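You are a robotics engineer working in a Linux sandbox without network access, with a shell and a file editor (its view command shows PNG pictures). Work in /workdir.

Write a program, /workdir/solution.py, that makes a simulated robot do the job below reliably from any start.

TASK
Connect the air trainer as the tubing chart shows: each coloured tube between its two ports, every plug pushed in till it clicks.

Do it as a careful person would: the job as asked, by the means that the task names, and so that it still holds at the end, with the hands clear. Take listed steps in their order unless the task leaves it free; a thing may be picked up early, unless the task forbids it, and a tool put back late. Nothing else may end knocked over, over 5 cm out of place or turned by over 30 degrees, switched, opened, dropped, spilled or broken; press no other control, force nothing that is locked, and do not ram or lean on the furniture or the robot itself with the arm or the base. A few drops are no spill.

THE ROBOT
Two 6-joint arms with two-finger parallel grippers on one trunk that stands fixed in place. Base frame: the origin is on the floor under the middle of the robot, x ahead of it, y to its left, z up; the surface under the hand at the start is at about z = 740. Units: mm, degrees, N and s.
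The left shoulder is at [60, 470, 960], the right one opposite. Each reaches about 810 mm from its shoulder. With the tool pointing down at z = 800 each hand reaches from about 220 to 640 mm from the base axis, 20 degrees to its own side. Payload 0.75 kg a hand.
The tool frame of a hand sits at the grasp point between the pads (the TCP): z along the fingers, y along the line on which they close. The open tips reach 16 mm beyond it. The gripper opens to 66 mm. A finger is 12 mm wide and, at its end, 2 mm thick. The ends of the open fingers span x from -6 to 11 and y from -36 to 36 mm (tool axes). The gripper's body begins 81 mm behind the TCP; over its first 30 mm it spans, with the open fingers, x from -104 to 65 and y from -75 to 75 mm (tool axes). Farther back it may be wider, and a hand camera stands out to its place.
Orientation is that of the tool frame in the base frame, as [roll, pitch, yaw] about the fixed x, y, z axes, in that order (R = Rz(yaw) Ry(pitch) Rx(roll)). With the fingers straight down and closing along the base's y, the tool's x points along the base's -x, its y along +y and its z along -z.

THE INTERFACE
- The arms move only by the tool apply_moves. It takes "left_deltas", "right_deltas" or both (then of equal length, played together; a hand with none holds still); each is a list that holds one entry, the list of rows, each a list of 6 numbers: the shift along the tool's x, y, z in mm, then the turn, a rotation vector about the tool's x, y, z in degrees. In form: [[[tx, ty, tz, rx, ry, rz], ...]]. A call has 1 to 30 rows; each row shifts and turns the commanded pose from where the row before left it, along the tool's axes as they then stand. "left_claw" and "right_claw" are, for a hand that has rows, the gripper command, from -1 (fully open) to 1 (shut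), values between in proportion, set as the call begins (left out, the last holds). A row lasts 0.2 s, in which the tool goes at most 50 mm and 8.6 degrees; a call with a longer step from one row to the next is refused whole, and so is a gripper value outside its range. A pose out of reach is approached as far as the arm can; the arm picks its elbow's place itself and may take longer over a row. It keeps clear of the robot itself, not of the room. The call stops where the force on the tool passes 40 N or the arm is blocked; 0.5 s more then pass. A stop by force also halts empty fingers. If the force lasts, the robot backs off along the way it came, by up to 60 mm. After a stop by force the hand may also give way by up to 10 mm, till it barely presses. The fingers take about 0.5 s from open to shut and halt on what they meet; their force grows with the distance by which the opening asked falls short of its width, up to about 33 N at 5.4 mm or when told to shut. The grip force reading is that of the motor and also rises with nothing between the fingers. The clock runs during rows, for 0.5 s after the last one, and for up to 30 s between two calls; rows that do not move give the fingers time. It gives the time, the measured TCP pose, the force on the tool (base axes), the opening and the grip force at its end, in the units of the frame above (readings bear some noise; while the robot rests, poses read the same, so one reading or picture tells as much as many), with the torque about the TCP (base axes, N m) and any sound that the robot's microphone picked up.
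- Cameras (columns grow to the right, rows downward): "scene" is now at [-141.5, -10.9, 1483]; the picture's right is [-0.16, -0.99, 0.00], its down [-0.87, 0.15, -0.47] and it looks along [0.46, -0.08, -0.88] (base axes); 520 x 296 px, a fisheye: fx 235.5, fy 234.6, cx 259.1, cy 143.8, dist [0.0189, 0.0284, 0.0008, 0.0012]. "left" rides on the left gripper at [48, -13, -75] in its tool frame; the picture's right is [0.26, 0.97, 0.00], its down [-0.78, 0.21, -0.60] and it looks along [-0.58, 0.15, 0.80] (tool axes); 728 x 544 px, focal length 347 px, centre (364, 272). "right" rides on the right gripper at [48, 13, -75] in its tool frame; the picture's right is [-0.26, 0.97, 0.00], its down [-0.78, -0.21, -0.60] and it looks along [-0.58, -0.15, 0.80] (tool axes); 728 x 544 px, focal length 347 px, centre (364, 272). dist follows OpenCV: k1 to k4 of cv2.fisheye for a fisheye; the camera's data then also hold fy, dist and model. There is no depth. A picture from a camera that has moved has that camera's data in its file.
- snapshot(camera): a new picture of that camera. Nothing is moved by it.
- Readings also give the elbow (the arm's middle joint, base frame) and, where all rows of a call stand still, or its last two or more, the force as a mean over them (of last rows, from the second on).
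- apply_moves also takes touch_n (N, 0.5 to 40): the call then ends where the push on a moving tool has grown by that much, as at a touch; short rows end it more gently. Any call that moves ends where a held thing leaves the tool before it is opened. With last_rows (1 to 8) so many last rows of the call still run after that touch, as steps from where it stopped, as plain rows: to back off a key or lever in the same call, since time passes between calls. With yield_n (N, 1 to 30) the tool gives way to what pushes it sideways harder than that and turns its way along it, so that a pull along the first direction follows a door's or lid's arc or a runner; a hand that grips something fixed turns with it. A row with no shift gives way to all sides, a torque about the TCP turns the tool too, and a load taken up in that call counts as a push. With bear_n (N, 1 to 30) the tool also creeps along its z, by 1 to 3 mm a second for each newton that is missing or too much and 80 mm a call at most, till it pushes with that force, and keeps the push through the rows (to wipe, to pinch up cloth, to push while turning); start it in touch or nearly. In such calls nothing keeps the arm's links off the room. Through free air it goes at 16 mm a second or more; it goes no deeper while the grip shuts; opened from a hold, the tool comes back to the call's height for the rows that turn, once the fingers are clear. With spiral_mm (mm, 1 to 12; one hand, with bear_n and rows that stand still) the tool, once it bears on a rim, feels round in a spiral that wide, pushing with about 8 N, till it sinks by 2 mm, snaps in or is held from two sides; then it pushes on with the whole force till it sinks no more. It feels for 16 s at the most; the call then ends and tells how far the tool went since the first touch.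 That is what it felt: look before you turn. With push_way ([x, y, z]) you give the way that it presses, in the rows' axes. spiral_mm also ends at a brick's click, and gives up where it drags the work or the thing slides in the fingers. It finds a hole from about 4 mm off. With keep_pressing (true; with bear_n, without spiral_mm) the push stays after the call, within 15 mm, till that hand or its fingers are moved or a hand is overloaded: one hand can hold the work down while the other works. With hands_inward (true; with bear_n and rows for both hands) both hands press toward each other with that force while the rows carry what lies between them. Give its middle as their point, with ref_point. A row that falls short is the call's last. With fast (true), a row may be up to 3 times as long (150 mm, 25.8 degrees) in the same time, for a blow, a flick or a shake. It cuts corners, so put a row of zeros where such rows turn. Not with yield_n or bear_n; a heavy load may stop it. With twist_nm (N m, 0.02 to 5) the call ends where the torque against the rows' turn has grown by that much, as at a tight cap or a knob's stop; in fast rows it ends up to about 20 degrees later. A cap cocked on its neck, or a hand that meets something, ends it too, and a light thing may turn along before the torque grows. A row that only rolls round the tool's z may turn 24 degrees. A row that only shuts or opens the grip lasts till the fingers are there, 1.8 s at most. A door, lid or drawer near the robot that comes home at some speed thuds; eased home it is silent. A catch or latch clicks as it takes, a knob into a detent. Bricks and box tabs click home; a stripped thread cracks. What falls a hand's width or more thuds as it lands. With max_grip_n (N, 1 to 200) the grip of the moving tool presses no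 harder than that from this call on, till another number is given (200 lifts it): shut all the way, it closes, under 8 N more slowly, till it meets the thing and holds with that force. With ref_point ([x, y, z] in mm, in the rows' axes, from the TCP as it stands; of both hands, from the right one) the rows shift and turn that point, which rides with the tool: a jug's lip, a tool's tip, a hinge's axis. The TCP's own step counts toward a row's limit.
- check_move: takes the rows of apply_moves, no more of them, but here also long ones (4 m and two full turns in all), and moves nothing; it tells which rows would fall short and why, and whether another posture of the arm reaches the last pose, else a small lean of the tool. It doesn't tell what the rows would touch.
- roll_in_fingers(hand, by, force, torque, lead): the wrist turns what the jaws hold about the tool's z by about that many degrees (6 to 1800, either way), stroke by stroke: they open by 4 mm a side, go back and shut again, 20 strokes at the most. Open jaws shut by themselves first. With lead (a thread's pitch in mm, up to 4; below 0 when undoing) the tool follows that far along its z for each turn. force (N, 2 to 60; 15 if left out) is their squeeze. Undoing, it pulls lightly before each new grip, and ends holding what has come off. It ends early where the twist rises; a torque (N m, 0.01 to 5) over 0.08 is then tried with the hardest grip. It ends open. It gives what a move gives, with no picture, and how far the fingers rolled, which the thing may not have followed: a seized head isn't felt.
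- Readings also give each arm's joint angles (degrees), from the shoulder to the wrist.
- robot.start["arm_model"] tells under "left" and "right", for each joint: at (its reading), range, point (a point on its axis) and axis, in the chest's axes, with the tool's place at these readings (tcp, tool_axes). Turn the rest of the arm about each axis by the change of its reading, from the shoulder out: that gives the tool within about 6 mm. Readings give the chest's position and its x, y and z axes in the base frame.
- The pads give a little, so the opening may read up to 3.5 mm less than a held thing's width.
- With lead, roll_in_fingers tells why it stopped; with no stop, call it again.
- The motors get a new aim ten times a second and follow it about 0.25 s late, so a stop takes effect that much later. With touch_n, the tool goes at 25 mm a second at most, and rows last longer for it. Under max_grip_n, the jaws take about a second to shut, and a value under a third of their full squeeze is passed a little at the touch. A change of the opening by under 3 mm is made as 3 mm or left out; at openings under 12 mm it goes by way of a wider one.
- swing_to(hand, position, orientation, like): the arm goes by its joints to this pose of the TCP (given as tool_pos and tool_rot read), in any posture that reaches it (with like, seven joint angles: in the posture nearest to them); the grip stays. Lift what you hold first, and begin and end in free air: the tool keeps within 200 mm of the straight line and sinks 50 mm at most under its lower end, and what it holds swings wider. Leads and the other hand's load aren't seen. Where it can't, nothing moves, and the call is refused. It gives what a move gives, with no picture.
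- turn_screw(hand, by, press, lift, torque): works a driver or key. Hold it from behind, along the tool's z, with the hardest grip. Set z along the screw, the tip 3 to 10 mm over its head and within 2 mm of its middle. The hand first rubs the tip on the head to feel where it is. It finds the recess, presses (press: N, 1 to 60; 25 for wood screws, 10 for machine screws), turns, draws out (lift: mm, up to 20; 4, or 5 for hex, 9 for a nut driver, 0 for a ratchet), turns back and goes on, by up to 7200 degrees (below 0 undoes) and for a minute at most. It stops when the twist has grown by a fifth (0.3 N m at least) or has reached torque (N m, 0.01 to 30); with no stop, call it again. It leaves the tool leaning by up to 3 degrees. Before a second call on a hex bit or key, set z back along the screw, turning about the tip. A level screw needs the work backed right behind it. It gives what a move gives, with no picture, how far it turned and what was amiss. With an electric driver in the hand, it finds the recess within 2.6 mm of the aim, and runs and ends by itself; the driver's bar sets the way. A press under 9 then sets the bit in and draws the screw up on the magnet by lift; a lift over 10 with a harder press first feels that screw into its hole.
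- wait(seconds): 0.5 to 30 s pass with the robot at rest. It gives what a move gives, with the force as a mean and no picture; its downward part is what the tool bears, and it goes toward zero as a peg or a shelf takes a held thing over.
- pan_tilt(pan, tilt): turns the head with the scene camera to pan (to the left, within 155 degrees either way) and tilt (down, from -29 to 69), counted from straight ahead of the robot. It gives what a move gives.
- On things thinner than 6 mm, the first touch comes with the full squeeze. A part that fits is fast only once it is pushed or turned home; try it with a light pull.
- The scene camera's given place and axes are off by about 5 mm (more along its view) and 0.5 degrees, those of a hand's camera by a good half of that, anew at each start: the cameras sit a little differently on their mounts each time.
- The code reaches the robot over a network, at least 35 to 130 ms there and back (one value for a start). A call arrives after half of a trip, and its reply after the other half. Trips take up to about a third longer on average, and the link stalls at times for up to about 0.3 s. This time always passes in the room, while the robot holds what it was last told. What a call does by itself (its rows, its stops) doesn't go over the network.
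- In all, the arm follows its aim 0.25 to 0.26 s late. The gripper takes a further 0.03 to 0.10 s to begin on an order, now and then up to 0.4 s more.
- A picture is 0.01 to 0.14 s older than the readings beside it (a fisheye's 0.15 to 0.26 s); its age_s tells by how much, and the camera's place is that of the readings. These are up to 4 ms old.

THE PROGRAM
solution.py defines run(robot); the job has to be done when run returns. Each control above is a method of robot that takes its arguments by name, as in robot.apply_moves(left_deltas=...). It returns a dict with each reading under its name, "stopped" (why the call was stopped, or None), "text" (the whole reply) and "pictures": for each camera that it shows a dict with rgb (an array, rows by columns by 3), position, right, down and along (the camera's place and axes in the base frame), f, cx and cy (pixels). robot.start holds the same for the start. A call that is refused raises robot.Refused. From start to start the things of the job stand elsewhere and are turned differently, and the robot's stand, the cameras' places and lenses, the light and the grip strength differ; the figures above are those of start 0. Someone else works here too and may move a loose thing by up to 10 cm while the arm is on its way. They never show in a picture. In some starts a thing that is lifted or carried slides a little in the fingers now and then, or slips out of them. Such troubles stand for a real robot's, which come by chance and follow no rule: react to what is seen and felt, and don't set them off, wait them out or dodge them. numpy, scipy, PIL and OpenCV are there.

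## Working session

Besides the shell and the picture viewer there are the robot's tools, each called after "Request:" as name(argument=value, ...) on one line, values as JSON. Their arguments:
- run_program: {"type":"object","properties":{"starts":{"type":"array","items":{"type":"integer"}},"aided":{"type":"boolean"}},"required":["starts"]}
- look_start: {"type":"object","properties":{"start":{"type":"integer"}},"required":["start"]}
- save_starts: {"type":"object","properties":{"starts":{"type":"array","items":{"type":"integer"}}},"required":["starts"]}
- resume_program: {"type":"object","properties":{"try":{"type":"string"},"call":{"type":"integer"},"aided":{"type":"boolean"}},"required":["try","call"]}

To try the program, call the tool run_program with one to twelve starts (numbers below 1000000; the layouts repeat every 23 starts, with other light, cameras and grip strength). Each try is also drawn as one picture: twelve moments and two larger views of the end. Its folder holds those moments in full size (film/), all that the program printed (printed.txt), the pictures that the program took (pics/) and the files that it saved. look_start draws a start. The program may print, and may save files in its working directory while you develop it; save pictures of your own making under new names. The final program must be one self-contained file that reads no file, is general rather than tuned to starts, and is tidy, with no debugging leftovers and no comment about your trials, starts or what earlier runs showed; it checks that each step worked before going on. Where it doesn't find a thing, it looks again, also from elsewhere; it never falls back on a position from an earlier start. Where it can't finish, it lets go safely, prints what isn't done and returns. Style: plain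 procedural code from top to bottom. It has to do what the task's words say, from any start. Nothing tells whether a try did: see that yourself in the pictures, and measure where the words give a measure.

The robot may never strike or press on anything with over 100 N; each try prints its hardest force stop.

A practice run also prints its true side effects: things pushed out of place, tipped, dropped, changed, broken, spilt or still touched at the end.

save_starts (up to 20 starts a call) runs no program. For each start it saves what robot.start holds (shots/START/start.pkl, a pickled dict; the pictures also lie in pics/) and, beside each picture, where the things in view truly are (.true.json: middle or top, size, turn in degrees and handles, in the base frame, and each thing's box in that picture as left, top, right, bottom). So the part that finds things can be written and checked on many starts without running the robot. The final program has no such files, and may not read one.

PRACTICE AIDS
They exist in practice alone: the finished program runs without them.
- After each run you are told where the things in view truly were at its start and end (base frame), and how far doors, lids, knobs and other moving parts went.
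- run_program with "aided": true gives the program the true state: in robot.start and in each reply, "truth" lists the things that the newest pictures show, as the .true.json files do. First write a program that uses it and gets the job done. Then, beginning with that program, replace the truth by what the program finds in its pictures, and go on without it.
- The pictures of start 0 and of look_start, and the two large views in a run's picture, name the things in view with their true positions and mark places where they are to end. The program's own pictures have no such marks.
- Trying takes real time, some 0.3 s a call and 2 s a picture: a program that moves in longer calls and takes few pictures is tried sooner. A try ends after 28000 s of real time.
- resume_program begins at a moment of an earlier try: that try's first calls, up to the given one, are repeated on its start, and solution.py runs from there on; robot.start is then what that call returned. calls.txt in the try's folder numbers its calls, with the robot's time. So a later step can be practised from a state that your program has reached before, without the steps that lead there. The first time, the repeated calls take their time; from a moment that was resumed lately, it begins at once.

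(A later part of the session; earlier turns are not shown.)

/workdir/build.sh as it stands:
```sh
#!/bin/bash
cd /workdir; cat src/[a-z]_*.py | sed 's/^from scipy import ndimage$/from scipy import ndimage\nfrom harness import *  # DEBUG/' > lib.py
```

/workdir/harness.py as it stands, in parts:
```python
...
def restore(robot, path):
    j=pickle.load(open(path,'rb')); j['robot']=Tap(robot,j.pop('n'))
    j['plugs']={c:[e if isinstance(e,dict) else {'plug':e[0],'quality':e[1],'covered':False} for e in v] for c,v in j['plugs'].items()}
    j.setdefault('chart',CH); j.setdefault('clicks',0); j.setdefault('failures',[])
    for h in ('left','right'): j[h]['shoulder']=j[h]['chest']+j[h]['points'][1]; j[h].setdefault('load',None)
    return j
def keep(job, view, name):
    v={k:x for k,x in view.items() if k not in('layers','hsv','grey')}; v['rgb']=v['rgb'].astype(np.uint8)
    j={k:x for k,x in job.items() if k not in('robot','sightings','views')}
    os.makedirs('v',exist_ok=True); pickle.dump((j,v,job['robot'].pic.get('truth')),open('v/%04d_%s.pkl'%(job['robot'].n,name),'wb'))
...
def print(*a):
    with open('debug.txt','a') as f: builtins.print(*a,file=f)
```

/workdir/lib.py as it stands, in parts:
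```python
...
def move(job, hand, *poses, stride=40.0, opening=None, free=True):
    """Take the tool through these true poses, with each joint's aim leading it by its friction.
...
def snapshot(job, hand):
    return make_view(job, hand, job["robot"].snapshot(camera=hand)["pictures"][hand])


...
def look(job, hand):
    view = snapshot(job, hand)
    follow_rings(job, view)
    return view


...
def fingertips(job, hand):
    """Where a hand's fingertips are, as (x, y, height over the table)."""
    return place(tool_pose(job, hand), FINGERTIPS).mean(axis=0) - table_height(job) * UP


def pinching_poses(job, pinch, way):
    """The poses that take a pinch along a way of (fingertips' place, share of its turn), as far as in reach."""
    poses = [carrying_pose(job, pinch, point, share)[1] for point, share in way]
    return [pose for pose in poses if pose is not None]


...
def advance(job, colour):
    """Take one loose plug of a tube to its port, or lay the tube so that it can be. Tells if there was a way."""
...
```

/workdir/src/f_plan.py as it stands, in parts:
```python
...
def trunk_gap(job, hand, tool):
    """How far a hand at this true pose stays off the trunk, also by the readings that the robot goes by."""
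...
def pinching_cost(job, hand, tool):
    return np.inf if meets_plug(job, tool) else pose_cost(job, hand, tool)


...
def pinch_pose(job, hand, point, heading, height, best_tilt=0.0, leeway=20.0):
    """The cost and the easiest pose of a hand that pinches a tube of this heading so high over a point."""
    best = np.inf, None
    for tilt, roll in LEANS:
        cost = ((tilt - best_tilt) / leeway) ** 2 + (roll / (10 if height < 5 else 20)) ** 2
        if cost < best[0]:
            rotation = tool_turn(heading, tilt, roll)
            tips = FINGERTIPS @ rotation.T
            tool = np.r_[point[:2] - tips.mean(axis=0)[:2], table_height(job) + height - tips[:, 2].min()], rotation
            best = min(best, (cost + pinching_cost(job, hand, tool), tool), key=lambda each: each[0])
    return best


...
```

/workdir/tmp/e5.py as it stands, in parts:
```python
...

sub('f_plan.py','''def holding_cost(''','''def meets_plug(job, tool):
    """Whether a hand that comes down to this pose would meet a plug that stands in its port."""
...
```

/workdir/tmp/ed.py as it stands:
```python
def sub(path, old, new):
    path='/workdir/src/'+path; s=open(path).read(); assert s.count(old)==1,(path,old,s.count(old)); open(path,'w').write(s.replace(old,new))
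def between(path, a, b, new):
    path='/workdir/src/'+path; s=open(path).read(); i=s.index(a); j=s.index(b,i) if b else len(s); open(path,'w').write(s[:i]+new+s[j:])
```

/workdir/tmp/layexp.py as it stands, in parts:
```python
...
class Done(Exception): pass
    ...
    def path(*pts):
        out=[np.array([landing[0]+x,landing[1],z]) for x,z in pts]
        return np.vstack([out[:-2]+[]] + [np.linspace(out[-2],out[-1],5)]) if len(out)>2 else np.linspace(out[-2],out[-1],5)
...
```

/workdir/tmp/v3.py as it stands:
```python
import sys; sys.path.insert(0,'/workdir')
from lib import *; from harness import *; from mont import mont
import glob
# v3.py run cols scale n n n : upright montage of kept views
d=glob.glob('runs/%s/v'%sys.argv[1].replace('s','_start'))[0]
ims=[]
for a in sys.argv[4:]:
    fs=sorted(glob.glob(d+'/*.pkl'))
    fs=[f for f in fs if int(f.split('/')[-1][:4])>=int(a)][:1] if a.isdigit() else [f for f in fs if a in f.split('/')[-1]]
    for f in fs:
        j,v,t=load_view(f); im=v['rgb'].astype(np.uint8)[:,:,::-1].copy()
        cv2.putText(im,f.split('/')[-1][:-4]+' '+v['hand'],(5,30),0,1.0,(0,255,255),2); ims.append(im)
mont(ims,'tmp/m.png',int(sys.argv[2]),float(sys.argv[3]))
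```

View /workdir/tmp/m.png

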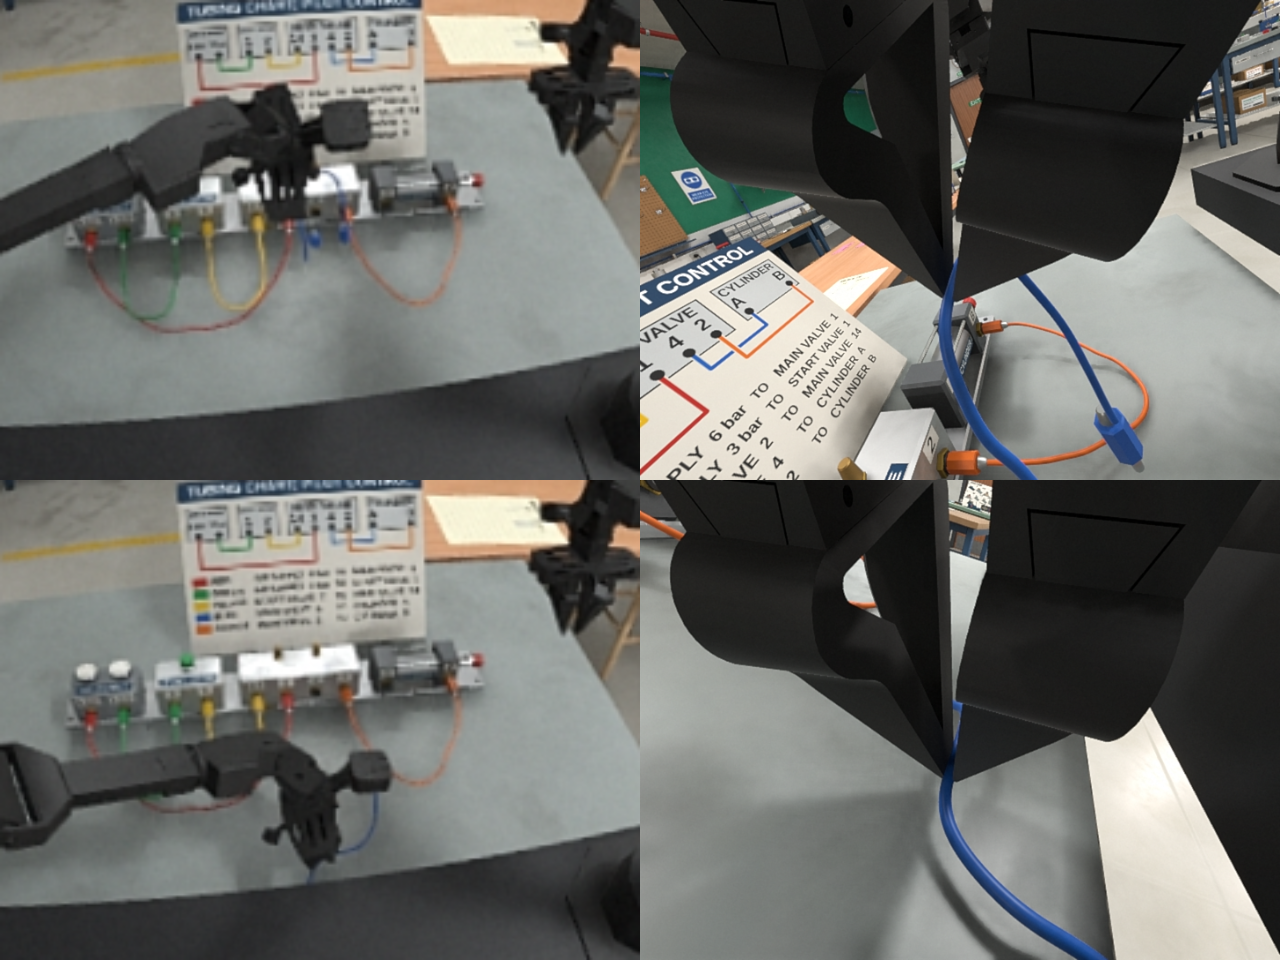

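```bash
cd /workdir; cat src/d_see.py
```

```text
# ---------------------------------------------------------------- pictures

def make_view(job, hand, picture):
    arm = job[hand]
    read = compose(read_camera(picture), invert(arm["read_mount"]))
    view = {"hand": hand, "rgb": np.asarray(picture["rgb"], np.float32), "opening": arm["opening"],
            "lens": (picture["f"], np.array([picture["cx"], picture["cy"]]) - 0.5), "layers": {},
            "angles": solve_joints(arm, read, arm["angles"])}
    view["grey"] = view["rgb"].mean(axis=2)
    view["camera"] = true_camera(job, job["errors"], view)[0]
    return view


def snapshot(job, hand):
    return make_view(job, hand, job["robot"].snapshot(camera=hand)["pictures"][hand])


def project(lens, camera, points):
    local = (points - camera[0]) @ camera[1]
    return local[..., :2] / np.maximum(local[..., 2:], 1.0) * lens[0] + lens[1]


def pixel_slope(lens, camera, points):
    """How the pixels of these points change as the camera is nudged: points by 2 by 6."""
    here = project(lens, camera, points)
    return np.stack([(project(lens, nudge(camera, step), points) - here) / 0.01 for step in 0.01 * np.eye(6)], -1)


def hit_plane(view, pixels, point, normal):
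    """Where the rays through these pixels meet a plane, and their depths there."""
    flat = (np.asarray(pixels, float) - view["lens"][1]) / view["lens"][0]
    rays = np.concatenate([flat, np.ones_like(flat[..., :1])], -1) @ view["camera"][1].T
    depth = (point - view["camera"][0]) @ normal / (rays @ normal + 1e-9)
    return view["camera"][0] + rays * depth[..., None], depth


def sample(image, pixels, outside=0.0):
    pixels = np.asarray(pixels, np.float32)
    return cv2.remap(image, pixels[..., 0], pixels[..., 1], cv2.INTER_LINEAR, borderValue=outside)


def plane_grid(across, up):
    """Points on the y-z plane, as rows by columns by 3."""
    return np.stack(np.broadcast_arrays(0.0, across[None], up[:, None]), -1)


def outline(pixels, spacing):
    """Spots along the hull of these corners: their weights for each corner, and the outward normals."""
    hull = cv2.convexHull(pixels.astype(np.float32), returnPoints=False)[:, 0]
    weights, normals = [], []
    for first, second in zip(hull, np.roll(hull, -1)):
        along = pixels[second] - pixels[first]
        length = np.hypot(*along)
        if length > 1.5:
            count = max(1, int(length / spacing))
            block = np.zeros((count, len(pixels)))
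            block[:, second] = (np.arange(count) + 0.5) / count
            block[:, first] = 1 - block[:, second]
            weights.append(block)
            normals += [[along[1] / length, -along[0] / length]] * count
    return (np.vstack(weights), np.array(normals)) if weights else (np.zeros((0, len(pixels))), np.zeros((0, 2)))


def in_hull(corners, pixels, margin):
    hull = cv2.convexHull(corners.astype(np.float32))
    return np.array([cv2.pointPolygonTest(hull, (float(u), float(v)), True) > -margin for u, v in pixels], bool)


# ---------------------------------------------------------------- the fingers

def finger_corners(opening, side, length=28.0):
    """The corners of the end of one finger, in the tool's frame."""
    corners = []
    for back in (0.0, length):
        inner = opening / 2 + 0.09 * back
        outer = inner + 1.7 + 0.35 * back
        corners += [(-1.9 - 0.35 * back, side * inner, 15.5 - back), (8.05 + 0.28 * back, side * inner, 15.5 - back),
                    (-1.9 - 0.175 * back, side * outer, 15.5 - back), (8.05 + 0.2 * back, side * outer, 15.5 - back)]
    return np.array(corners)


def measure_mount(job, hand, views):
    """Find where the camera sits on the hand, from the edges of the open fingers."""
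    given = job[hand]["read_mount"]
    doubt = np.array([2.5, 2.5, 3.5, 0.1, 0.1, 0.1])
    found = np.zeros(6)
    for reach in (24, 24, 16, 12, 8, 6, 4, 4):
        mount = nudge(given, found)
        matrix, pull = np.diag(doubt ** -2), -found / doubt ** 2
        offsets = np.arange(-reach, reach + 0.1, 0.25)
        for view, side in itertools.product(views, (1, -1)):
            image = cv2.GaussianBlur(view["grey"] if reach < 6 else 100 * np.log(view["grey"] + 25), (0, 0), 1.0)
            corners = finger_corners(view["opening"], side)
            weights, normals = outline(project(view["lens"], mount, corners), 4.0)
            real = weights[:, :4].any(axis=1)
            points, normals = weights[real] @ corners, normals[real]
            across = sample(image, project(view["lens"], mount, points)[:, None] + normals[:, None] * offsets[:, None])
            rise = across[:, 8:] - across[:, :-8]
            miss = offsets[4:-4][rise.argmax(axis=1)]
            weight = (rise.max(axis=1) > 15) / (1 + (4 * miss / reach) ** 2)
            slope = np.einsum("ni,nij->nj", normals, pixel_slope(view["lens"], mount, points))
            matrix += slope.T @ (slope * weight[:, None])
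            pull += slope.T @ (weight * miss)
        found += np.linalg.solve(matrix, pull)
    job[hand]["mount"] = nudge(given, found)


# ---------------------------------------------------------------- the ports, and the arms' errors

def trainer_pose(errors):
    """The trainer's frame: on the line of the ports, level with the button, with x into the ports."""
    return np.array([520.0, 150.0, TABLE_Z + PORT_HEIGHT]) + errors[:3], turn(0, 0, errors[3])


def port_points(errors):
    return place(trainer_pose(errors), np.outer(PORT_Y, [0, 1, 0]))


def ring_match(image, radius):
    """How much each pixel looks like the middle of a thin bright ring in a dark collar."""
    steps = np.arange(-int(1.8 * radius), int(1.8 * radius) + 1)
    distance = np.hypot(*np.meshgrid(steps, steps)) / radius
    collar = (distance < 1.75).astype(np.float32)
    ring = np.exp(-0.5 * ((distance - 1) / 0.14) ** 2)
    ring = (ring - np.average(ring, weights=collar)) * collar
    total, squares = cv2.filter2D(image, -1, collar), cv2.filter2D(image ** 2, -1, collar)
    spread = np.maximum(squares - total ** 2 / collar.sum(), 0) + 4 * collar.sum()
    return cv2.filter2D(image, -1, ring / np.linalg.norm(ring)) / np.sqrt(spread)


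def find_rings(view, pose, half_width, half_height, scales, least=0.72):
    """The pixels of the rings that show in a rectangle on the y-z plane of this pose."""
    grain = 0.4
    grid = plane_grid(np.arange(-half_width, half_width, grain), np.arange(-half_height, half_height, grain))
    flat = cv2.GaussianBlur(sample(view["grey"], project(view["lens"], view["camera"], place(pose, grid))), (0, 0), 0.8)
    match = np.max([ring_match(flat, scale * RING_RADIUS / grain) for scale in scales], axis=0)
    peaks = (match == ndimage.maximum_filter(match, 25)) & (match > least)
    pixels = []
    for row, column in np.argwhere(peaks[1:-1, 1:-1]):
        near = match[row:row + 3, column:column + 3]
        fine = [0.5 * (a - c) / min(a - 2 * b + c, -1e-6) for a, b, c in (near[1], near[:, 1])]
        spot = grid[row + 1, column + 1] + grain * np.r_[0, fine]
        pixels.append(project(view["lens"], view["camera"], place(pose, spot)))
    return np.array(pixels).reshape(-1, 2)


def predict_rings(job, errors, view, ports):
    """The pixels of these ports' rings, how they change with the errors, and their own scatter."""
    camera, camera_slope = true_camera(job, errors, view)
    points = port_points(errors)[ports]
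    by_camera = pixel_slope(view["lens"], camera, points)
    slope = by_camera @ camera_slope
    slope[..., :3] = -by_camera[..., :3]
    slope[..., 3] = -np.einsum("nij,nj->ni", by_camera[..., :3], np.cross(UP, points - trainer_pose(errors)[0])) * DEGREE
    slack = by_camera.reshape(-1, 6) * SLACK
    scatter = slack @ slack.T + 0.3 ** 2 * np.eye(len(slack))
    return project(view["lens"], camera, points), slope.reshape(len(slack), -1), scatter


def fit_errors(job, sightings, errors, rounds):
    """The errors that best explain the rings seen, their covariance and the misfit that is left."""
    for _ in range(rounds):
        matrix, pull, misfit = np.diag(DOUBT ** -2), -errors / DOUBT ** 2, np.sum((errors / DOUBT) ** 2)
        for sighting in sightings:
            pixels, slope, scatter = predict_rings(job, errors, sighting, sighting["ports"])
            miss = (sighting["pixels"] - pixels).ravel()
            weight = np.linalg.inv(scatter)
            size = miss @ weight @ miss
            if rounds == 1:
                weight /= max(1.0, size / (3 * len(miss)))
            matrix += slope.T @ weight @ slope
            pull += slope.T @ weight @ miss
            misfit += size
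        errors = errors + np.linalg.solve(matrix, pull)
    return errors, np.linalg.inv(matrix), misfit


def make_sighting(view, ports, pixels):
    return {"hand": view["hand"], "angles": view["angles"], "lens": view["lens"],
            "ports": np.array(ports), "pixels": np.array(pixels)}


def name_rings(job, view, pixels):
    """The longest match of the rings, taken from left to right, with the spacing of the ports."""
    trainer = trainer_pose(job["errors"])
    spots = (hit_plane(view, pixels, trainer[0], trainer[1][:, 0])[0] - trainer[0]) @ trainer[1]
    order = np.argsort(-spots[:, 1])
    pixels, spots = pixels[order], spots[order]
    matches = set()
    for rings in itertools.combinations(range(len(pixels)), 3):
        ends = spots[list(rings)]
        line = np.polyfit(ends[:, 1], ends[:, 2], 1)
        on_line = np.abs(np.polyval(line, spots[:, 1]) - spots[:, 2]) < 2
        if not on_line[list(rings)].all():
            continue
        for ports in itertools.combinations(range(len(PORTS)), 3):
            along = PORT_Y[list(ports)]
            gain, offset, bend = np.linalg.solve(np.c_[ends[:, 1], np.ones(3), -ends[:, 1] * along], along)
            if 0.6 < gain < 1.6 and abs(bend) < 1e-3:
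                gaps = np.abs(((gain * spots[:, 1] + offset) / (1 + bend * spots[:, 1]))[:, None] - PORT_Y)
                good = np.flatnonzero(on_line & (gaps.min(axis=1) < 1.5))
                matches.add((tuple(good), tuple(gaps.argmin(axis=1)[good])))
    for rings, ports in sorted(matches, key=lambda match: -len(match[0]))[:6]:
        if len(rings) >= 5:
            sighting = make_sighting(view, ports, pixels[list(rings)])
            sightings = job["sightings"] + [sighting]
            errors, spread, misfit = fit_errors(job, sightings, job["errors"], 6)
            if misfit < 40 + 5 * sum(len(each["ports"]) for each in sightings):
                job.update(errors=errors, spread=spread, sightings=sightings)
                return True
    return False


def find_trainer(job, view):
    """Look for the whole row of ports in a view, knowing only roughly where it stands."""
    middle, rotation = trainer_pose(job["errors"])
    window = np.array([middle[0], view["camera"][0][1], middle[2]]), rotation
    pixels = find_rings(view, window, 400, 90, (0.72, 0.85, 1.0, 1.17, 1.37), 0.68)
    return 5 <= len(pixels) <= 16 and name_rings(job, view, pixels)


def follow_rings(job, view):
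    """Find the rings of the free ports near where they are expected and refine the errors by them."""
    trainer, points = trainer_pose(job["errors"]), port_points(job["errors"])
    expected, slope, scatter = predict_rings(job, job["errors"], view, np.arange(len(PORTS)))
    scatter = scatter + slope @ job["spread"] @ slope.T
    found = {}
    for port, point in enumerate(points):
        ray = point - view["camera"][0]
        inside = np.all((expected[port] > 8) & (expected[port] < np.array(view["grey"].shape[::-1]) - 8))
        if inside and port not in job["filled"] and ray @ trainer[1][:, 0] > 0.45 * np.linalg.norm(ray):
            pixels = find_rings(view, (point, trainer[1]), 22, 22, (1.0,), 0.8)
            if len(pixels) == 1:
                found[port] = pixels[0]
    while found:
        ports = list(found)
        rows = np.ravel([(2 * port, 2 * port + 1) for port in ports])
        weight = np.linalg.inv(scatter[np.ix_(rows, rows)])
        surprise = weight @ (np.array(list(found.values())) - expected[ports]).ravel() / np.sqrt(np.diag(weight))
        if np.abs(surprise).max() < 6:
            job["sightings"].append(make_sighting(view, ports, list(found.values())))
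            for _ in range(2):
                job["errors"], job["spread"], _ = fit_errors(job, job["sightings"], job["errors"], 1)
            view["camera"] = true_camera(job, job["errors"], view)[0]
            break
        del found[ports[np.abs(surprise).argmax() // 2]]
    view["rings"] = found


def look(job, hand):
    view = snapshot(job, hand)
    follow_rings(job, view)
    return view


# ---------------------------------------------------------------- the chart

def chart_pose(job):
    """Roughly where the diagram of the chart is, which leans back behind the trainer; its x goes into the board."""
    return compose(trainer_pose(job["errors"]), (np.array([220.0, PORT_Y[[0, -1]].mean(), 155.0]), turn(0, 25, 0)))


def diagram_dots(job, view):
    """The dots of the chart from left to right, each as (column, row, hue of the line that runs down from it)."""
    grid = plane_grid(np.arange(400.0, -400, -1), np.arange(70.0, -90, -1))
    flat = 1 + sample(view["rgb"], project(view["lens"], view["camera"], place(chart_pose(job), grid)))
    discs = (cv2.getStructuringElement(cv2.MORPH_ELLIPSE, (size, size)) for size in (7, 17))
    without_strokes, without_dots = (cv2.morphologyEx(flat.mean(axis=2), cv2.MORPH_CLOSE, disc) for disc in discs)
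    darkness = cv2.GaussianBlur(1 - without_strokes / without_dots, (0, 0), 2.0)
    peaks = (darkness == ndimage.maximum_filter(darkness, 15)) & (darkness > 0.25)
    lines = cv2.blur(flat, (2, 9))
    ink = cv2.cvtColor(lines / ndimage.grey_closing(lines, (1, 13, 1)), cv2.COLOR_RGB2HSV)
    dots = []
    for column, row in np.argwhere(peaks[:-15, 3:].T):
        hue, saturation, _ = max(ink[row + 15, column:column + 7], key=lambda pixel: pixel[1])
        if saturation > 0.25:
            dots.append((column, row, wrap(hue - 120) + 120))
    return dots


def read_diagram(job, view):
    """The colour of each port, from a row of dots whose hues fall into clear pairs. None if there is no such row."""
    dots, rainbow = diagram_dots(job, view), sorted(2 * COLOURS, key=HUES.get)
    for (left, left_row, _), (right, right_row, _) in itertools.combinations(dots, 2):
        hues = np.array([hue for column, row, hue in dots if left <= column <= right
                         and abs(row - np.interp(column, (left, right), (left_row, right_row))) < 4])
        if len(hues) == len(PORTS):
            gaps, chart = np.diff(np.sort(hues)), [rainbow[rank] for rank in hues.argsort().argsort()]
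            if gaps[1::2].min() > gaps[::2].max() and np.abs(hues - [HUES[each][1] for each in chart]).max() < 30:
                return chart
    return None


def ports_of(job, colour):
    return [port for port, each in enumerate(job["chart"]) if each == colour]


def open_ports(job, colour):
    return [port for port in ports_of(job, colour) if port not in job["filled"]]


def side_of_port(job, port):
    return 1 if port == ports_of(job, job["chart"][port])[0] else -1


# ---------------------------------------------------------------- the plugs

def octagons(*sections):
    """The corners of eight-sided sections of a plug, each given as (x, radius across the flats)."""
    angles = (22.5 + 45 * np.arange(8)) * DEGREE
    return np.vstack([np.c_[np.full(8, x), np.cos(angles), np.sin(angles)] * [1, 1.082 * radius, 1.082 * radius]
                      for x, radius in sections])


BODY = octagons((-BODY_END, 6.5), (1 - BODY_END, PLUG_RADIUS), (BODY_END - 1, PLUG_RADIUS), (BODY_END, 6.5))
FERRULE = octagons((-BODY_END, 4.6), (FERRULE_END, 3.2), (FERRULE_END - 8, 3.0))
NIPPLE = octagons((BODY_END, 3.0), (NIPPLE_END, 3.0))

# Points of a lying plug with weights: its colour shows on the body and the tube, and not round the body.
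PATTERN = np.array([(x, y, z, weight / len(xs) / len(ys)) for xs, ys, z, weight in (
    ((-10, -5, 0, 5, 10), (-5, 0, 5), 0, 1.0), ((-24, -28, -32), (0,), -1.5, 0.5), ((-10, 0, 10), (-10, 10), 0, -0.3),
    ((19, 24), (-5, 0, 5), 0, -0.3), ((-18,), (-6, 6), 0, -0.2)) for x in xs for y in ys])


def colour_layers(view, colour):
    """Where a view shows this colour, how strongly, and the same mask blurred."""
    if "hsv" not in view:
        rgb = cv2.GaussianBlur(view["rgb"], (0, 0), 0.8) / 255
        some = rgb[::4, ::4].reshape(-1, 3)
        cast = some[(np.ptp(some, axis=1) < 0.25 * some.max(axis=1)) & (some.max(axis=1) < 0.95)].mean(axis=0)
        view["hsv"] = cv2.cvtColor(rgb * cast.mean() / cast, cv2.COLOR_RGB2HSV)
    if colour not in view["layers"]:
        low, middle, high = HUES[colour]
        hue, saturation, value = cv2.split(view["hsv"])
        tinted = ((hue - low) % 360 <= high - low) & (value > 0.12)
        mask = tinted & (saturation > 0.36)
        beside = cv2.dilate(mask.astype(np.uint8), np.ones((31, 31), np.uint8)) > 0
        mask |= tinted & beside & (saturation > 0.2) & (saturation * value > 0.07)
        strength = view["rgb"] @ np.cos((middle - np.array([0, 120, 240])) * DEGREE).astype(np.float32)
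        mask = mask.astype(np.float32)
        view["layers"][colour] = mask, strength, cv2.GaussianBlur(mask, (0, 0), 2.5)
    return view["layers"][colour]


def colour_share(view, colour, points):
    """How well each of these points lies in the middle of something of this colour."""
    return sample(colour_layers(view, colour)[2], project(view["lens"], view["camera"], points))


def colour_edges(view, colour, pixels, normals, reach):
    """How far outwards from each pixel the colour ends; NaN where it doesn't end within reach."""
    offsets = np.arange(-reach - 3.5, reach + 3.6, 0.5)
    lines = pixels[:, None] + normals[:, None] * offsets[:, None]
    mask, strength = (sample(layer, lines, np.nan) for layer in colour_layers(view, colour)[:2])
    ends = (mask[:, 7:-8] >= 0.5) & (mask[:, 8:-7] < 0.5)
    nearest = np.where(ends, np.abs(offsets[7:-8]), np.inf).argmin(axis=1) + 7
    near = np.take_along_axis(strength, nearest[:, None] + np.arange(-7, 8), axis=1)
    inner, outer = near[:, :4].mean(axis=1), near[:, -3:].mean(axis=1)
    share = np.clip((near[:, 2:-2] - outer[:, None]) / np.maximum(inner - outer, 1)[:, None], -0.2, 1.2)
    edge = offsets[nearest - 5] - 0.25 + 0.5 * share.sum(axis=1)
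    return np.where(ends.any(axis=1) & (inner - outer > 10), edge, np.nan)


def visible_outline(job, view, plug, held):
    """The points of a plug's outline that neither its metal ends nor the fingers hide, with normals."""
    lens, camera, mount = view["lens"], view["camera"], job[view["hand"]]["mount"]
    weights, normals = outline(project(lens, camera, place(plug, BODY)), 2.5)
    points = weights @ BODY
    pixels = project(lens, camera, place(plug, points))
    hidden = np.any((pixels < 5) | (pixels > np.array(view["grey"].shape[::-1]) - 5), axis=1)
    ahead = (camera[0] - plug[0]) @ plug[1][:, 0]
    if abs(ahead) > BODY_END:
        hidden |= in_hull(project(lens, camera, place(plug, NIPPLE if ahead > 0 else FERRULE)), pixels, 1.0)
    for side in [np.sign(mount[0][1])] if held else (1, -1):
        hidden |= in_hull(project(lens, mount, finger_corners(view["opening"], side, 60.0)), pixels, 2.0)
    return points[~hidden], normals[~hidden], 1 - hidden.mean() if len(hidden) else 0.0


def fit_plug(job, view, colour, guess, doubt, reaches=(8, 6, 4, 3, 3), held=False):
    """Fit a plug's outline to a view; doubt is in the plug's own axes.

    Returns its pose, the share of its visible outline that matches, and the share that is visible."""
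    found, doubt = np.zeros(6), np.array(doubt, float)
    for reach in reaches:
        plug = compose(guess, (found[:3], turn(*found[3:])))
        points, normals, visible = visible_outline(job, view, plug, held)
        if len(points) < 8:
            return plug, 0.0, visible
        camera = compose(invert(guess), view["camera"])
        pixels = project(view["lens"], view["camera"], place(plug, points))
        miss = np.nan_to_num(colour_edges(view, colour, pixels, normals, reach), nan=1e3)
        moved = [project(view["lens"], camera, place((step[:3], turn(*step[3:])), points))
                 for step in found + 0.01 * np.eye(6)]
        slope = np.einsum("ni,jni->nj", normals, (np.array(moved) - pixels) / 0.01)
        weight = (miss < 100) / (1 + (3.5 * miss / reach) ** 2) * (3 / reach) ** 2
        found += np.linalg.solve(slope.T @ (slope * weight[:, None]) + np.diag(doubt ** -2),
                                 slope.T @ (weight * miss) - found / doubt ** 2)
    return compose(guess, (found[:3], turn(*found[3:]))), np.mean(np.abs(miss) < 1.3), visible


def overlap(view, colour, plug):
    """The share of a plug's silhouette that shows this colour."""
    corners = project(view["lens"], view["camera"], place(plug, BODY))
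    hull = cv2.convexHull(np.round(corners).astype(np.int32))
    left, top, width, height = cv2.boundingRect(hull)
    if max(width, height) > 400:
        return 0.0
    shape = cv2.fillConvexPoly(np.zeros((height, width), np.uint8), hull - (left, top), 1)
    pixels = np.argwhere(shape)[:, ::-1] + (left, top)
    return sample(colour_layers(view, colour)[0], pixels[None, ::1 + len(pixels) // 2000]).mean()


def tube_behind(view, colour, plug):
    """How well a view shows the colour broken by a plug's ferrule and going on behind it as the tube."""
    grid = np.stack(np.broadcast_arrays(FERRULE_END - np.arange(-7.0, 12.0)[:, None], np.arange(-3.0, 3.1)[None], 1.0), -1)
    shown = sample(colour_layers(view, colour)[0], project(view["lens"], view["camera"], place(plug, grid)))
    return shown[9:].max(axis=1).mean() * (shown[:9, 2:5].mean(axis=1).min() < 0.5)


def table_height(job):
    return trainer_pose(job["errors"])[0][2] - PORT_HEIGHT


def at_port(job, port, depth, roll):
    """A plug's pose on a port's axis, with its tip so deep in the port."""
    rotation = trainer_pose(job["errors"])[1]
    return port_points(job["errors"])[port] + rotation[:, 0] * (depth - NIPPLE_END), rotation @ turn(roll, 0, 0)


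def seated_plugs(job, colour):
    return [at_port(job, port, SEATED, 0) for port in ports_of(job, colour) if port in job["filled"]]


def plug_seeds(job, view, colour):
    """Points at a lying plug's height, in the open, where a view shows this colour as thick as a plug's body."""
    thickness = cv2.distanceTransform(colour_layers(view, colour)[0].astype(np.uint8), cv2.DIST_L2, 5)
    pixels = np.argwhere(thickness > 3)[:, ::-1]
    points, depth = hit_plane(view, pixels, UP * (table_height(job) + PLUG_RADIUS), UP)
    radius = thickness[pixels[:, 1], pixels[:, 0]] * depth / view["lens"][0] / PLUG_RADIUS
    x, y, _ = place(invert(trainer_pose(job["errors"])), points).T
    good = (radius > 0.62) & (radius < 2.2) & (x < np.where((PORT_Y[-1] - 130 < y) & (y < PORT_Y[0] + 50), 0, 150))
    good &= (points[:, 0] > 150) & (np.abs(points[:, 1]) < 720)
    good &= np.linalg.norm(points - view["camera"][0], axis=1) < 480
    for point, _ in seated_plugs(job, colour):
        apart = np.linalg.norm(pixels - project(view["lens"], view["camera"], point), axis=1)
        good &= apart > 15 * view["lens"][0] / np.linalg.norm(point - view["camera"][0])
    return np.unique(np.round(points[good] / [1.5, 1.5, 0.1]), axis=0) * [1.5, 1.5, 0.1]


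def find_plugs(job, view, colour):
    """The loose plugs of one colour in a view, each as (pose, how well it is seen)."""
    seeds = plug_seeds(job, view, colour)
    if len(seeds) == 0:
        return []
    turns = [turn(0, 0, heading) for heading in range(0, 360, 10)]
    fits = np.stack([colour_share(view, colour, seeds[:, None] + PATTERN[:, :3] @ each.T) @ PATTERN[:, 3]
                     for each in turns], axis=1)
    plugs = []
    for _ in range(6):
        seed, heading = np.unravel_index(fits.argmax(), fits.shape)
        if fits[seed, heading] < 0.55:
            break
        fits[np.linalg.norm(seeds - seeds[seed], axis=1) < PLUGS_APART] = 0
        plug = fit_plug(job, view, colour, (seeds[seed], turns[heading]), (6, 6, 3, 5, 6, 20))[0]
        back = plug[0], plug[1] @ turn(0, 0, 180)
        behind = [tube_behind(view, colour, pose) for pose in (plug, back)]
        plug, match, visible = fit_plug(job, view, colour, (plug, back)[int(behind[1] > behind[0])],
                                        (6, 6, 3, 5, 6, 20), (3, 3))
        apart = all(np.linalg.norm(plug[0] - other[0]) > PLUGS_APART for other, _ in plugs)
        if apart and match > 0.5 and visible > 0.4 and overlap(view, colour, plug) > 0.55:
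            plugs.append((plug, match * visible * (0.3 + abs(behind[0] - behind[1]))))
    return plugs


# ---------------------------------------------------------------- the tubes

def trace_tube(job, view, colour, plug, height, length):
    """Poses 4 mm apart along a plug's tube, taken to lie at this height, as far as it shows or till a seated plug."""
    points = [place(plug, [FERRULE_END, 0, 0])] + [each[0] for each in seated_plugs(job, colour)]
    start, *ends = hit_plane(view, project(view["lens"], view["camera"], np.array(points)), UP * (table_height(job) + height), UP)[0]
    kinks, bends = (each.ravel() for each in np.meshgrid(np.arange(-20.0, 21, 4), np.arange(-6.0, 7)))
    path = [(start, turn(0, 0, heading_of(plug) + 180))]
    while 4 * len(path) <= length and all(np.linalg.norm(path[-1][0] - end) > 16 for end in ends):
        headings = heading_of(path[-1]) + kinks[:, None] + bends[:, None] * np.arange(24)
        steps = 2 * np.stack([np.cos(headings * DEGREE), np.sin(headings * DEGREE), 0 * headings], -1)
        arcs = path[-1][0] + steps.cumsum(axis=1)
        shares = colour_share(view, colour, arcs)
        fits = np.maximum(shares[:, :12].mean(axis=1), shares.mean(axis=1))
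        best = np.argmax(fits - (kinks / 80) ** 2 - (bends / 25) ** 2)
        if fits[best] < 0.25:
            break
        path.append((arcs[best, 1], turn(0, 0, headings[best, 1])))
    return path


def locate_stretch(job, views, colour, stretch):
    """Where two close views show a traced stretch of tube: its shift sideways and its height over the table."""
    middle, rotation = stretch[len(stretch) // 2]
    aside, height = np.meshgrid(np.arange(-28, 28.1, 0.5), np.arange(-15.0, 70, 2))
    shifts = np.outer(aside, rotation[:, 1]) + np.outer(table_height(job) + height - middle[2], UP)
    points = shifts[:, None] + [spot[0] for spot in stretch]
    fits = np.min([colour_share(view, colour, points).mean(axis=1) for view in views], axis=0).reshape(aside.shape)
    best = np.argmax(ndimage.gaussian_filter(fits, (1.5, 4)) - (aside / 60) ** 2 - np.abs(height - TUBE_RADIUS) / 800)
    return (aside.flat[best] * rotation[:, 1], height.flat[best]) if fits.flat[best] > 0.35 else None


def other_tubes(view, colour, points):
    """Whether a view shows a tube of another colour at each of these points."""
    pixels = project(view["lens"], view["camera"], points).reshape(1, -1, 2)
    covered = sum(sample(colour_layers(view, other)[0], pixels) for other in COLOURS if other != colour)
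    return covered.reshape(points.shape[:-1]) > 0.5


def cover(view, colour, plug):
    """The share of a plug's body that lies under other tubes, which the fingers would catch along with it."""
    top = [(x, y, 3) for x in range(-13, 14) for y in (-5, -2.5, 0, 2.5, 5)]
    return other_tubes(view, colour, place(plug, top)).mean()


def under_own_tube(view, colour, plug):
    """Whether the other end of a plug's own tube lies over its nipple or across its body."""
    nipple = colour_share(view, colour, place(plug, [[(x, 0, 2) for x in range(20, 28)]]))
    sides = colour_share(view, colour, place(plug, [[(x, y, 0) for x in range(-20, 31)] for y in (-13, 13)]))
    return nipple.max() > 0.8 or sides.max(axis=1).min() > 0.8


def crossings(view, colour, path):
    """The steps of a traced tube at which it goes in under another tube."""
    covered = other_tubes(view, colour, np.array([point for point, _ in path]))
    return np.flatnonzero(np.diff(covered.astype(int), prepend=0) > 0)


def clutter(view, colour, point, depth, width):
    """The share of the table round a point that a view shows covered by tubes of other colours."""
    across = np.stack(np.meshgrid(np.linspace(-1.6, 1.6, 41), np.linspace(-1.6, 1.6, 41), 0.0), -1)[:, :, 0]
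    covered = other_tubes(view, colour, point + across * [depth, width, 0])
    return np.average(covered, weights=np.exp(-np.sum(across ** 2, axis=-1)))
```

```bash
cd /workdir; cat > tmp/layexp2.py <<'E'
import sys, builtins, traceback, pickle
sys.path.insert(0, '/workdir')
import lib, harness, numpy as np
from lib import *
class Done(Exception): pass
def go(robot, ckpt, colour, waits):
    job = harness.restore(robot, ckpt)
    cap={}
    lp=lib.laying_points
    def lp2(job,pinch,landing,port):
        cap['a']=(pinch,landing,port); return lp(job,pinch,landing,port)
    lib.laying_points=lp2
    hl=lib.haul
    def haul2(job,hand,poses):
        hl(job,hand,poses)
        pinch,landing,port=cap['a']
        top,*pts=lp(job,pinch,landing,port)
        builtins.print('hang',pinch['hang'],'landing',landing.round())
        for rep,w in enumerate(waits):
            if rep:
                for p in poses[-5:]: move(job,hand,p,stride=20.0)
            if w>=0.5: job['robot'].wait(seconds=w)
            elif w: __import__('time').sleep(w)
            move(job,hand,*pinching_poses(job,pinch,[(p,1.0) for p in pts]),stride=12.0,free=False)
            tr=job['robot'].snapshot(camera='scene').get('truth',[])
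            tube=[t for t in tr if t['name']==colour+' link tube']
            v=look(job,hand); job['tips']=fingertips(job,hand); harness.keep(job,v,'low%02d'%rep)
            up=fingertips(job,hand)
            move(job,hand,*pinching_poses(job,pinch,[(pts[-2],1.0)]),stride=12.0)
            v=look(job,hand); job['tips']=fingertips(job,hand); harness.keep(job,v,'mid%02d'%rep)
            builtins.print(rep,w,int(up[0]),[[int(c[0]),int(c[1]-landing[1])] for c in tube[0]['corners']] if tube else None)
            move(job,hand,*pinching_poses(job,pinch,[(p,1.0) for p in pts[::-1][2:]+[top]]),stride=20.0)
        raise Done
    lib.haul=haul2
    try: lib.advance(job,colour)
    except Done: pass
    except Exception: builtins.print(traceback.format_exc()[-900:])
E
grep checkpoint runs/059_start98/debug.txt | sed -n 10,12p
cat > solution.py <<P
import sys; sys.path.insert(0,'/workdir/tmp')
import layexp2
def run(robot):
    layexp2.go(robot,'/workdir/runs/059_start98/c392.pkl','blue',[0,0,0.1,0.2,0.3,0.4,0.5,0.6,0.7,0,4,4.1,4.2,4.3,4.4,4.5,4.6,4.7])
P
```

```text
checkpoint c354 at call 354
checkpoint c392 at call 392
checkpoint c425 at call 425
```

Request:
resume_program(try="059_start98", call=392, aided=true)

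```text
start 98: the program ran to its end; ended at 897 s after 236 calls; force stops 0; side effects: none; picture: runs/062_start98/film.png
truly, at the start (base frame, mm): red link tube middle [297.0, -66.0, 744.0]; red tube plug middle [381.0, 58.0, 748.0], turned -62.0 degrees; red tube plug middle [446.0, -73.0, 747.0], turned -66.0 degrees; green link tube middle [362.0, 51.0, 743.0]; green tube plug middle [424.0, 123.0, 747.0], turned -62.0 degrees; green tube plug middle [457.0, 63.0, 747.0], turned -62.0 degrees; yellow link tube middle [370.0, -334.0, 743.0]; yellow tube plug middle [461.0, -361.0, 747.0], turned -127.0 degrees; yellow tube plug middle [420.0, -415.0, 747.0], turned -127.0 degrees; blue link tube middle [382.0, 180.0, 743.0]; blue tube plug middle [437.0, 263.0, 747.0], turned -54.0 degrees; blue tube plug middle [477.0, 208.0, 747.0], turned -54.0 degrees; orange link tube middle [329.0, -142.0, 744.0]; orange tube plug middle [442.0, -138.0, 748.0], turned -104.0 degrees; orange tube plug middle [421.0, -202.0, 747.0], turned -105.0 degrees; start valve button middle [567.0, 63.0, 830.0], slid to -0.0 (shut 0.0, open 5.0)
truly, at the end (base frame, mm): red link tube middle [403.0, 67.0, 756.0]; red tube plug middle [509.0, -87.0, 780.0], turned -90.0 degrees; green link tube middle [422.0, 128.0, 767.0]; yellow link tube middle [424.0, -3.0, 763.0]; blue link tube middle [464.0, -14.0, 784.0]; blue tube plug middle [411.0, -83.0, 750.0], turned -36.0 degrees; blue tube plug middle [429.0, -93.0, 755.0], turned -55.0 degrees; orange link tube middle [412.0, -265.0, 761.0]; orange tube plug middle [509.0, -179.0, 780.0], turned -90.0 degrees; tubing chart middle [759.0, -149.0, 873.0], turned -90.0 degrees
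truly, parts that move: start valve button slides from 0 (shut) to 5 (open) mm: -0 at the start, -0 to -0 on the way, -0 at the end
hang 199.0 landing [ 435. -116.  740.]
0 0 257 [[257, 1], [360, -49], [391, -26], [278, 37]]
1 0 257 [[419, 52], [442, 36], [509, 125], [478, 154]]
2 0.1 257 [[419, 52], [442, 36], [509, 125], [478, 154]]
3 0.2 256 [[419, 52], [442, 36], [509, 125], [478, 154]]
4 0.3 257 [[419, 52], [442, 36], [509, 125], [478, 154]]
5 0.4 256 [[419, 52], [442, 36], [509, 125], [478, 154]]
6 0.5 256 [[419, 52], [442, 36], [509, 125], [478, 154]]
7 0.6 257 [[419, 52], [442, 36], [509, 125], [478, 154]]
8 0.7 256 [[419, 52], [442, 36], [509, 125], [478, 154]]
9 0 257 [[419, 52], [442, 36], [509, 125], [478, 154]]
10 4 258 [[419, 52], [442, 36], [509, 125], [478, 154]]
11 4.1 258 [[419, 52], [442, 36], [509, 125], [478, 154]]
12 4.2 257 [[419, 52], [442, 36], [509, 125], [478, 154]]
13 4.3 257 [[419, 52], [442, 36], [509, 125], [478, 154]]
14 4.4 256 [[419, 52], [442, 36], [509, 125], [478, 154]]
15 4.5 257 [[419, 52], [442, 36], [509, 125], [478, 154]]
16 4.6 257 [[419, 52], [442, 36], [509, 125], [478, 154]]
17 4.7 257 [[419, 52], [442, 36], [509, 125], [478, 154]]
```

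```bash
cd /workdir; cat runs/062_start98/debug.txt | cut -c1-200 | head -20; grep -h "held thing left" runs/0[345]*/debug.txt | wc -l;  grep -l "held thing left" runs/0[345]*/debug.txt; sed -n 20,50p runs/062_start98/calls.txt | tr '\n' ';'
```

```text
checkpoint c392 at call 392
find 395 [([437.0, 263.0, 747.0], 36.0, 90), ([477.0, 208.0, 747.0], 36.0, 90)]
blue call 395 [(array([476., 202., 749.]), 37, 8), (array([437., 257., 748.]), 35, 6)] []
trace 397 [([437.0, 263.0, 747.0], 36.0, 90), ([477.0, 208.0, 747.0], 36.0, 90)]
   traced 35 plans 1 crossing 26
   shift left whole 120 [359.8 127.4 742.6] 359 -89 cost 11.2 to [ 435.1 -115.7  739.6]
pinch 403 [([437.0, 263.0, 747.0], 36.0, 90)]
pinch 405 [([477.0, 208.0, 747.0], 36.0, 90)]
   aside (array([0. , 1.5, 0. ]), np.float64(-1.0))
   shut 3.0 miss [ 1.  -0.7  3.2 -0.1 -0.3 -0.1]
   haul [ 412.1  -67.4 1001.9] lag 3.0 [-4.6  8.3 -3.3]
   haul [ 427.6 -110.6 1002. ] lag 6.5 [ 5.4 -9.3  0.9]
  [call 430] stopped in row 5 (left hand): the held thing left the tool thud
10
runs/031_start6/debug.txt
runs/036_start30/debug.txt
runs/037_start36/debug.txt
runs/041_start57/debug.txt
runs/044_start60/debug.txt
runs/047_start79/debug.txt
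runs/047_start82/debug.txt
runs/050_start91/debug.txt
runs/059_start71/debug.txt
runs/059_start98/debug.txt
20 22.0 s apply_moves;21 23.4 s apply_moves;22 23.5 s snapshot;23 25.1 s apply_moves;24 25.1 s snapshot;25 27.6 s apply_moves;26 27.6 s snapshot;27 29.8 s apply_moves;28 29.9 s snapshot;29 31.7 s apply_moves;30 31.7 s snapshot;31 33.6 s apply_moves;32 33.6 s snapshot;33 34.4 s apply_moves;34 35.8 s apply_moves;35 35.9 s snapshot;36 37.5 s apply_moves;37 37.5 s snapshot;38 38.5 s apply_moves;39 41.1 s apply_moves;40 41.2 s snapshot;41 44.6 s apply_moves;42 47.1 s apply_moves;43 47.2 s snapshot;44 49.6 s apply_moves;45 49.6 s snapshot;46 51.0 s apply_moves;47 52.1 s apply_moves;48 52.9 s apply_moves;49 53.7 s apply_moves;50 54.6 s apply_moves;
```

```bash
cd /workdir; grep -A3 "blue call" runs/059_start69/debug.txt | head -4 | cut -c1-170;  grep -B1 "blue call" runs/059_start69/debug.txt | head -1; n=$(grep -B1 "blue call" runs/059_start69/debug.txt | head -1 | awk '{print $NF}'); cat > solution.py <<P
import sys; sys.path.insert(0,'/workdir/tmp')
import layexp2
def run(robot):
    layexp2.go(robot,'/workdir/runs/059_start69/c$n.pkl','blue',[0,0,0.1,0.2,0.3,0.4,0.5,0.6,0.7,0,4,4.1,4.2,4.3,4.4,4.5,4.6,4.7])
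P
```

```text
blue call 347 [(array([379., 249., 752.]), -24, 8), (array([406., 311., 750.]), -23, 6)] []
   traced 47 plans 4 crossing 0
   shift left whole 136 [251.5 326.4 742.7] 271 -1 cost 0.6 to [412.9 -93.6 739.7]
   aside (array([-0.5, -0. ,  0. ]), np.float64(1.0))
checkpoint c343 at call 343
```

Request:
resume_program(try="059_start69", call=343, aided=true)

```text
start 69: the program ran to its end; ended at 429 s after 14 calls; force stops 0; side effects: none; picture: runs/063_start69/film.png
truly, at the start (base frame, mm): red link tube middle [329.0, 30.0, 743.0]; red tube plug middle [478.0, 41.0, 747.0], turned -116.0 degrees; red tube plug middle [412.0, -94.0, 747.0], turned -116.0 degrees; green link tube middle [380.0, 177.0, 743.0]; green tube plug middle [474.0, 191.0, 747.0], turned -103.0 degrees; green tube plug middle [459.0, 124.0, 747.0], turned -102.0 degrees; yellow link tube middle [259.0, -236.0, 745.0]; yellow tube plug middle [351.0, -213.0, 748.0], turned -97.0 degrees; yellow tube plug middle [344.0, -279.0, 748.0], turned -96.0 degrees; blue link tube middle [309.0, 319.0, 743.0]; blue tube plug middle [409.0, 313.0, 747.0], turned -113.0 degrees; blue tube plug middle [382.0, 251.0, 747.0], turned -113.0 degrees; orange link tube middle [326.0, -229.0, 743.0]; orange tube plug middle [405.0, -149.0, 747.0], turned -62.0 degrees; orange tube plug middle [436.0, -209.0, 747.0], turned -62.0 degrees; start valve button middle [567.0, 63.0, 830.0], slid to -0.0 (shut 0.0, open 5.0)
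truly, at the end (base frame, mm): red link tube middle [403.0, 67.0, 757.0]; green link tube middle [422.0, 129.0, 767.0]; yellow link tube middle [422.0, -2.0, 778.0]; blue link tube middle [309.0, 319.0, 743.0]; blue tube plug middle [409.0, 313.0, 747.0], turned -113.0 degrees; orange link tube middle [412.0, -266.0, 761.0]; orange tube plug middle [509.0, -179.0, 780.0], turned -90.0 degrees; orange tube plug middle [509.0, -353.0, 780.0], turned -90.0 degrees
truly, parts that move: start valve button slides from 0 (shut) to 5 (open) mm: -0 at the start, -0 to -0 on the way, -0 at the end
```

```bash
cd /workdir; cat runs/063_start69/debug.txt | cut -c1-200; python3 tmp/v3.py 063s69 3 0.6 trace pinch; grep -h -A1 "aside None" runs/0[345]*/debug.txt | grep -c None;  grep -h "  aside" runs/0[345]*/debug.txt | wc -l
```

```text
checkpoint c343 at call 343
find 347 [([409.0, 313.0, 747.0], -23.0, 90), ([382.0, 251.0, 747.0], -23.0, 90)]
blue call 347 [(array([379., 249., 751.]), -23, 8), (array([405., 311., 750.]), -23, 6)] []
trace 349 [([409.0, 313.0, 747.0], -23.0, 90), ([382.0, 251.0, 747.0], -23.0, 90)]
   traced 47 plans 4 crossing 0
   shift left whole 136 [252.1 327.4 742.7] 271 -1 cost 0.7 to [412.9 -93.6 739.7]
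pinch 355 [([409.0, 313.0, 747.0], -23.0, 90)]
pinch 357 [([409.0, 313.0, 747.0], -23.0, 90)]
   aside (array([-1., -0.,  0.]), np.float64(1.0))
   FAILED pinch
7
289
```

View /workdir/tmp/m.png

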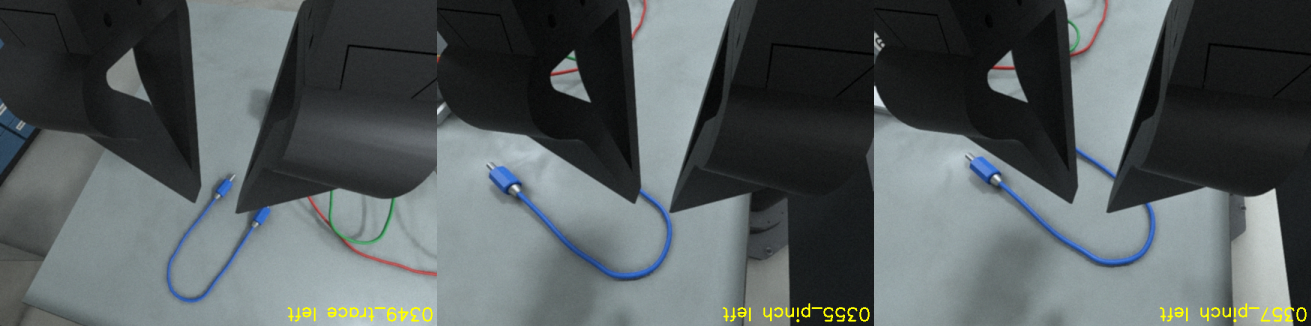

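```bash
cd /workdir; python3 - <<'E'
import sys; sys.path.insert(0,'tmp')
from ed import *
sub('f_plan.py','''            best = min(best, (cost + pinching_cost(job, hand, tool), tool), key=lambda each: each[0])
''','''            if trunk_gap(job, hand, tool) > 3:
                best = min(best, (cost + pinching_cost(job, hand, tool), tool), key=lambda each: each[0])
''')
E
./build.sh; sed -i 's/    try: lib.advance(job,colour)/    try: [lib.advance(job,colour) for _ in range(2)]/' tmp/layexp2.py
```

```text
(no output)
```

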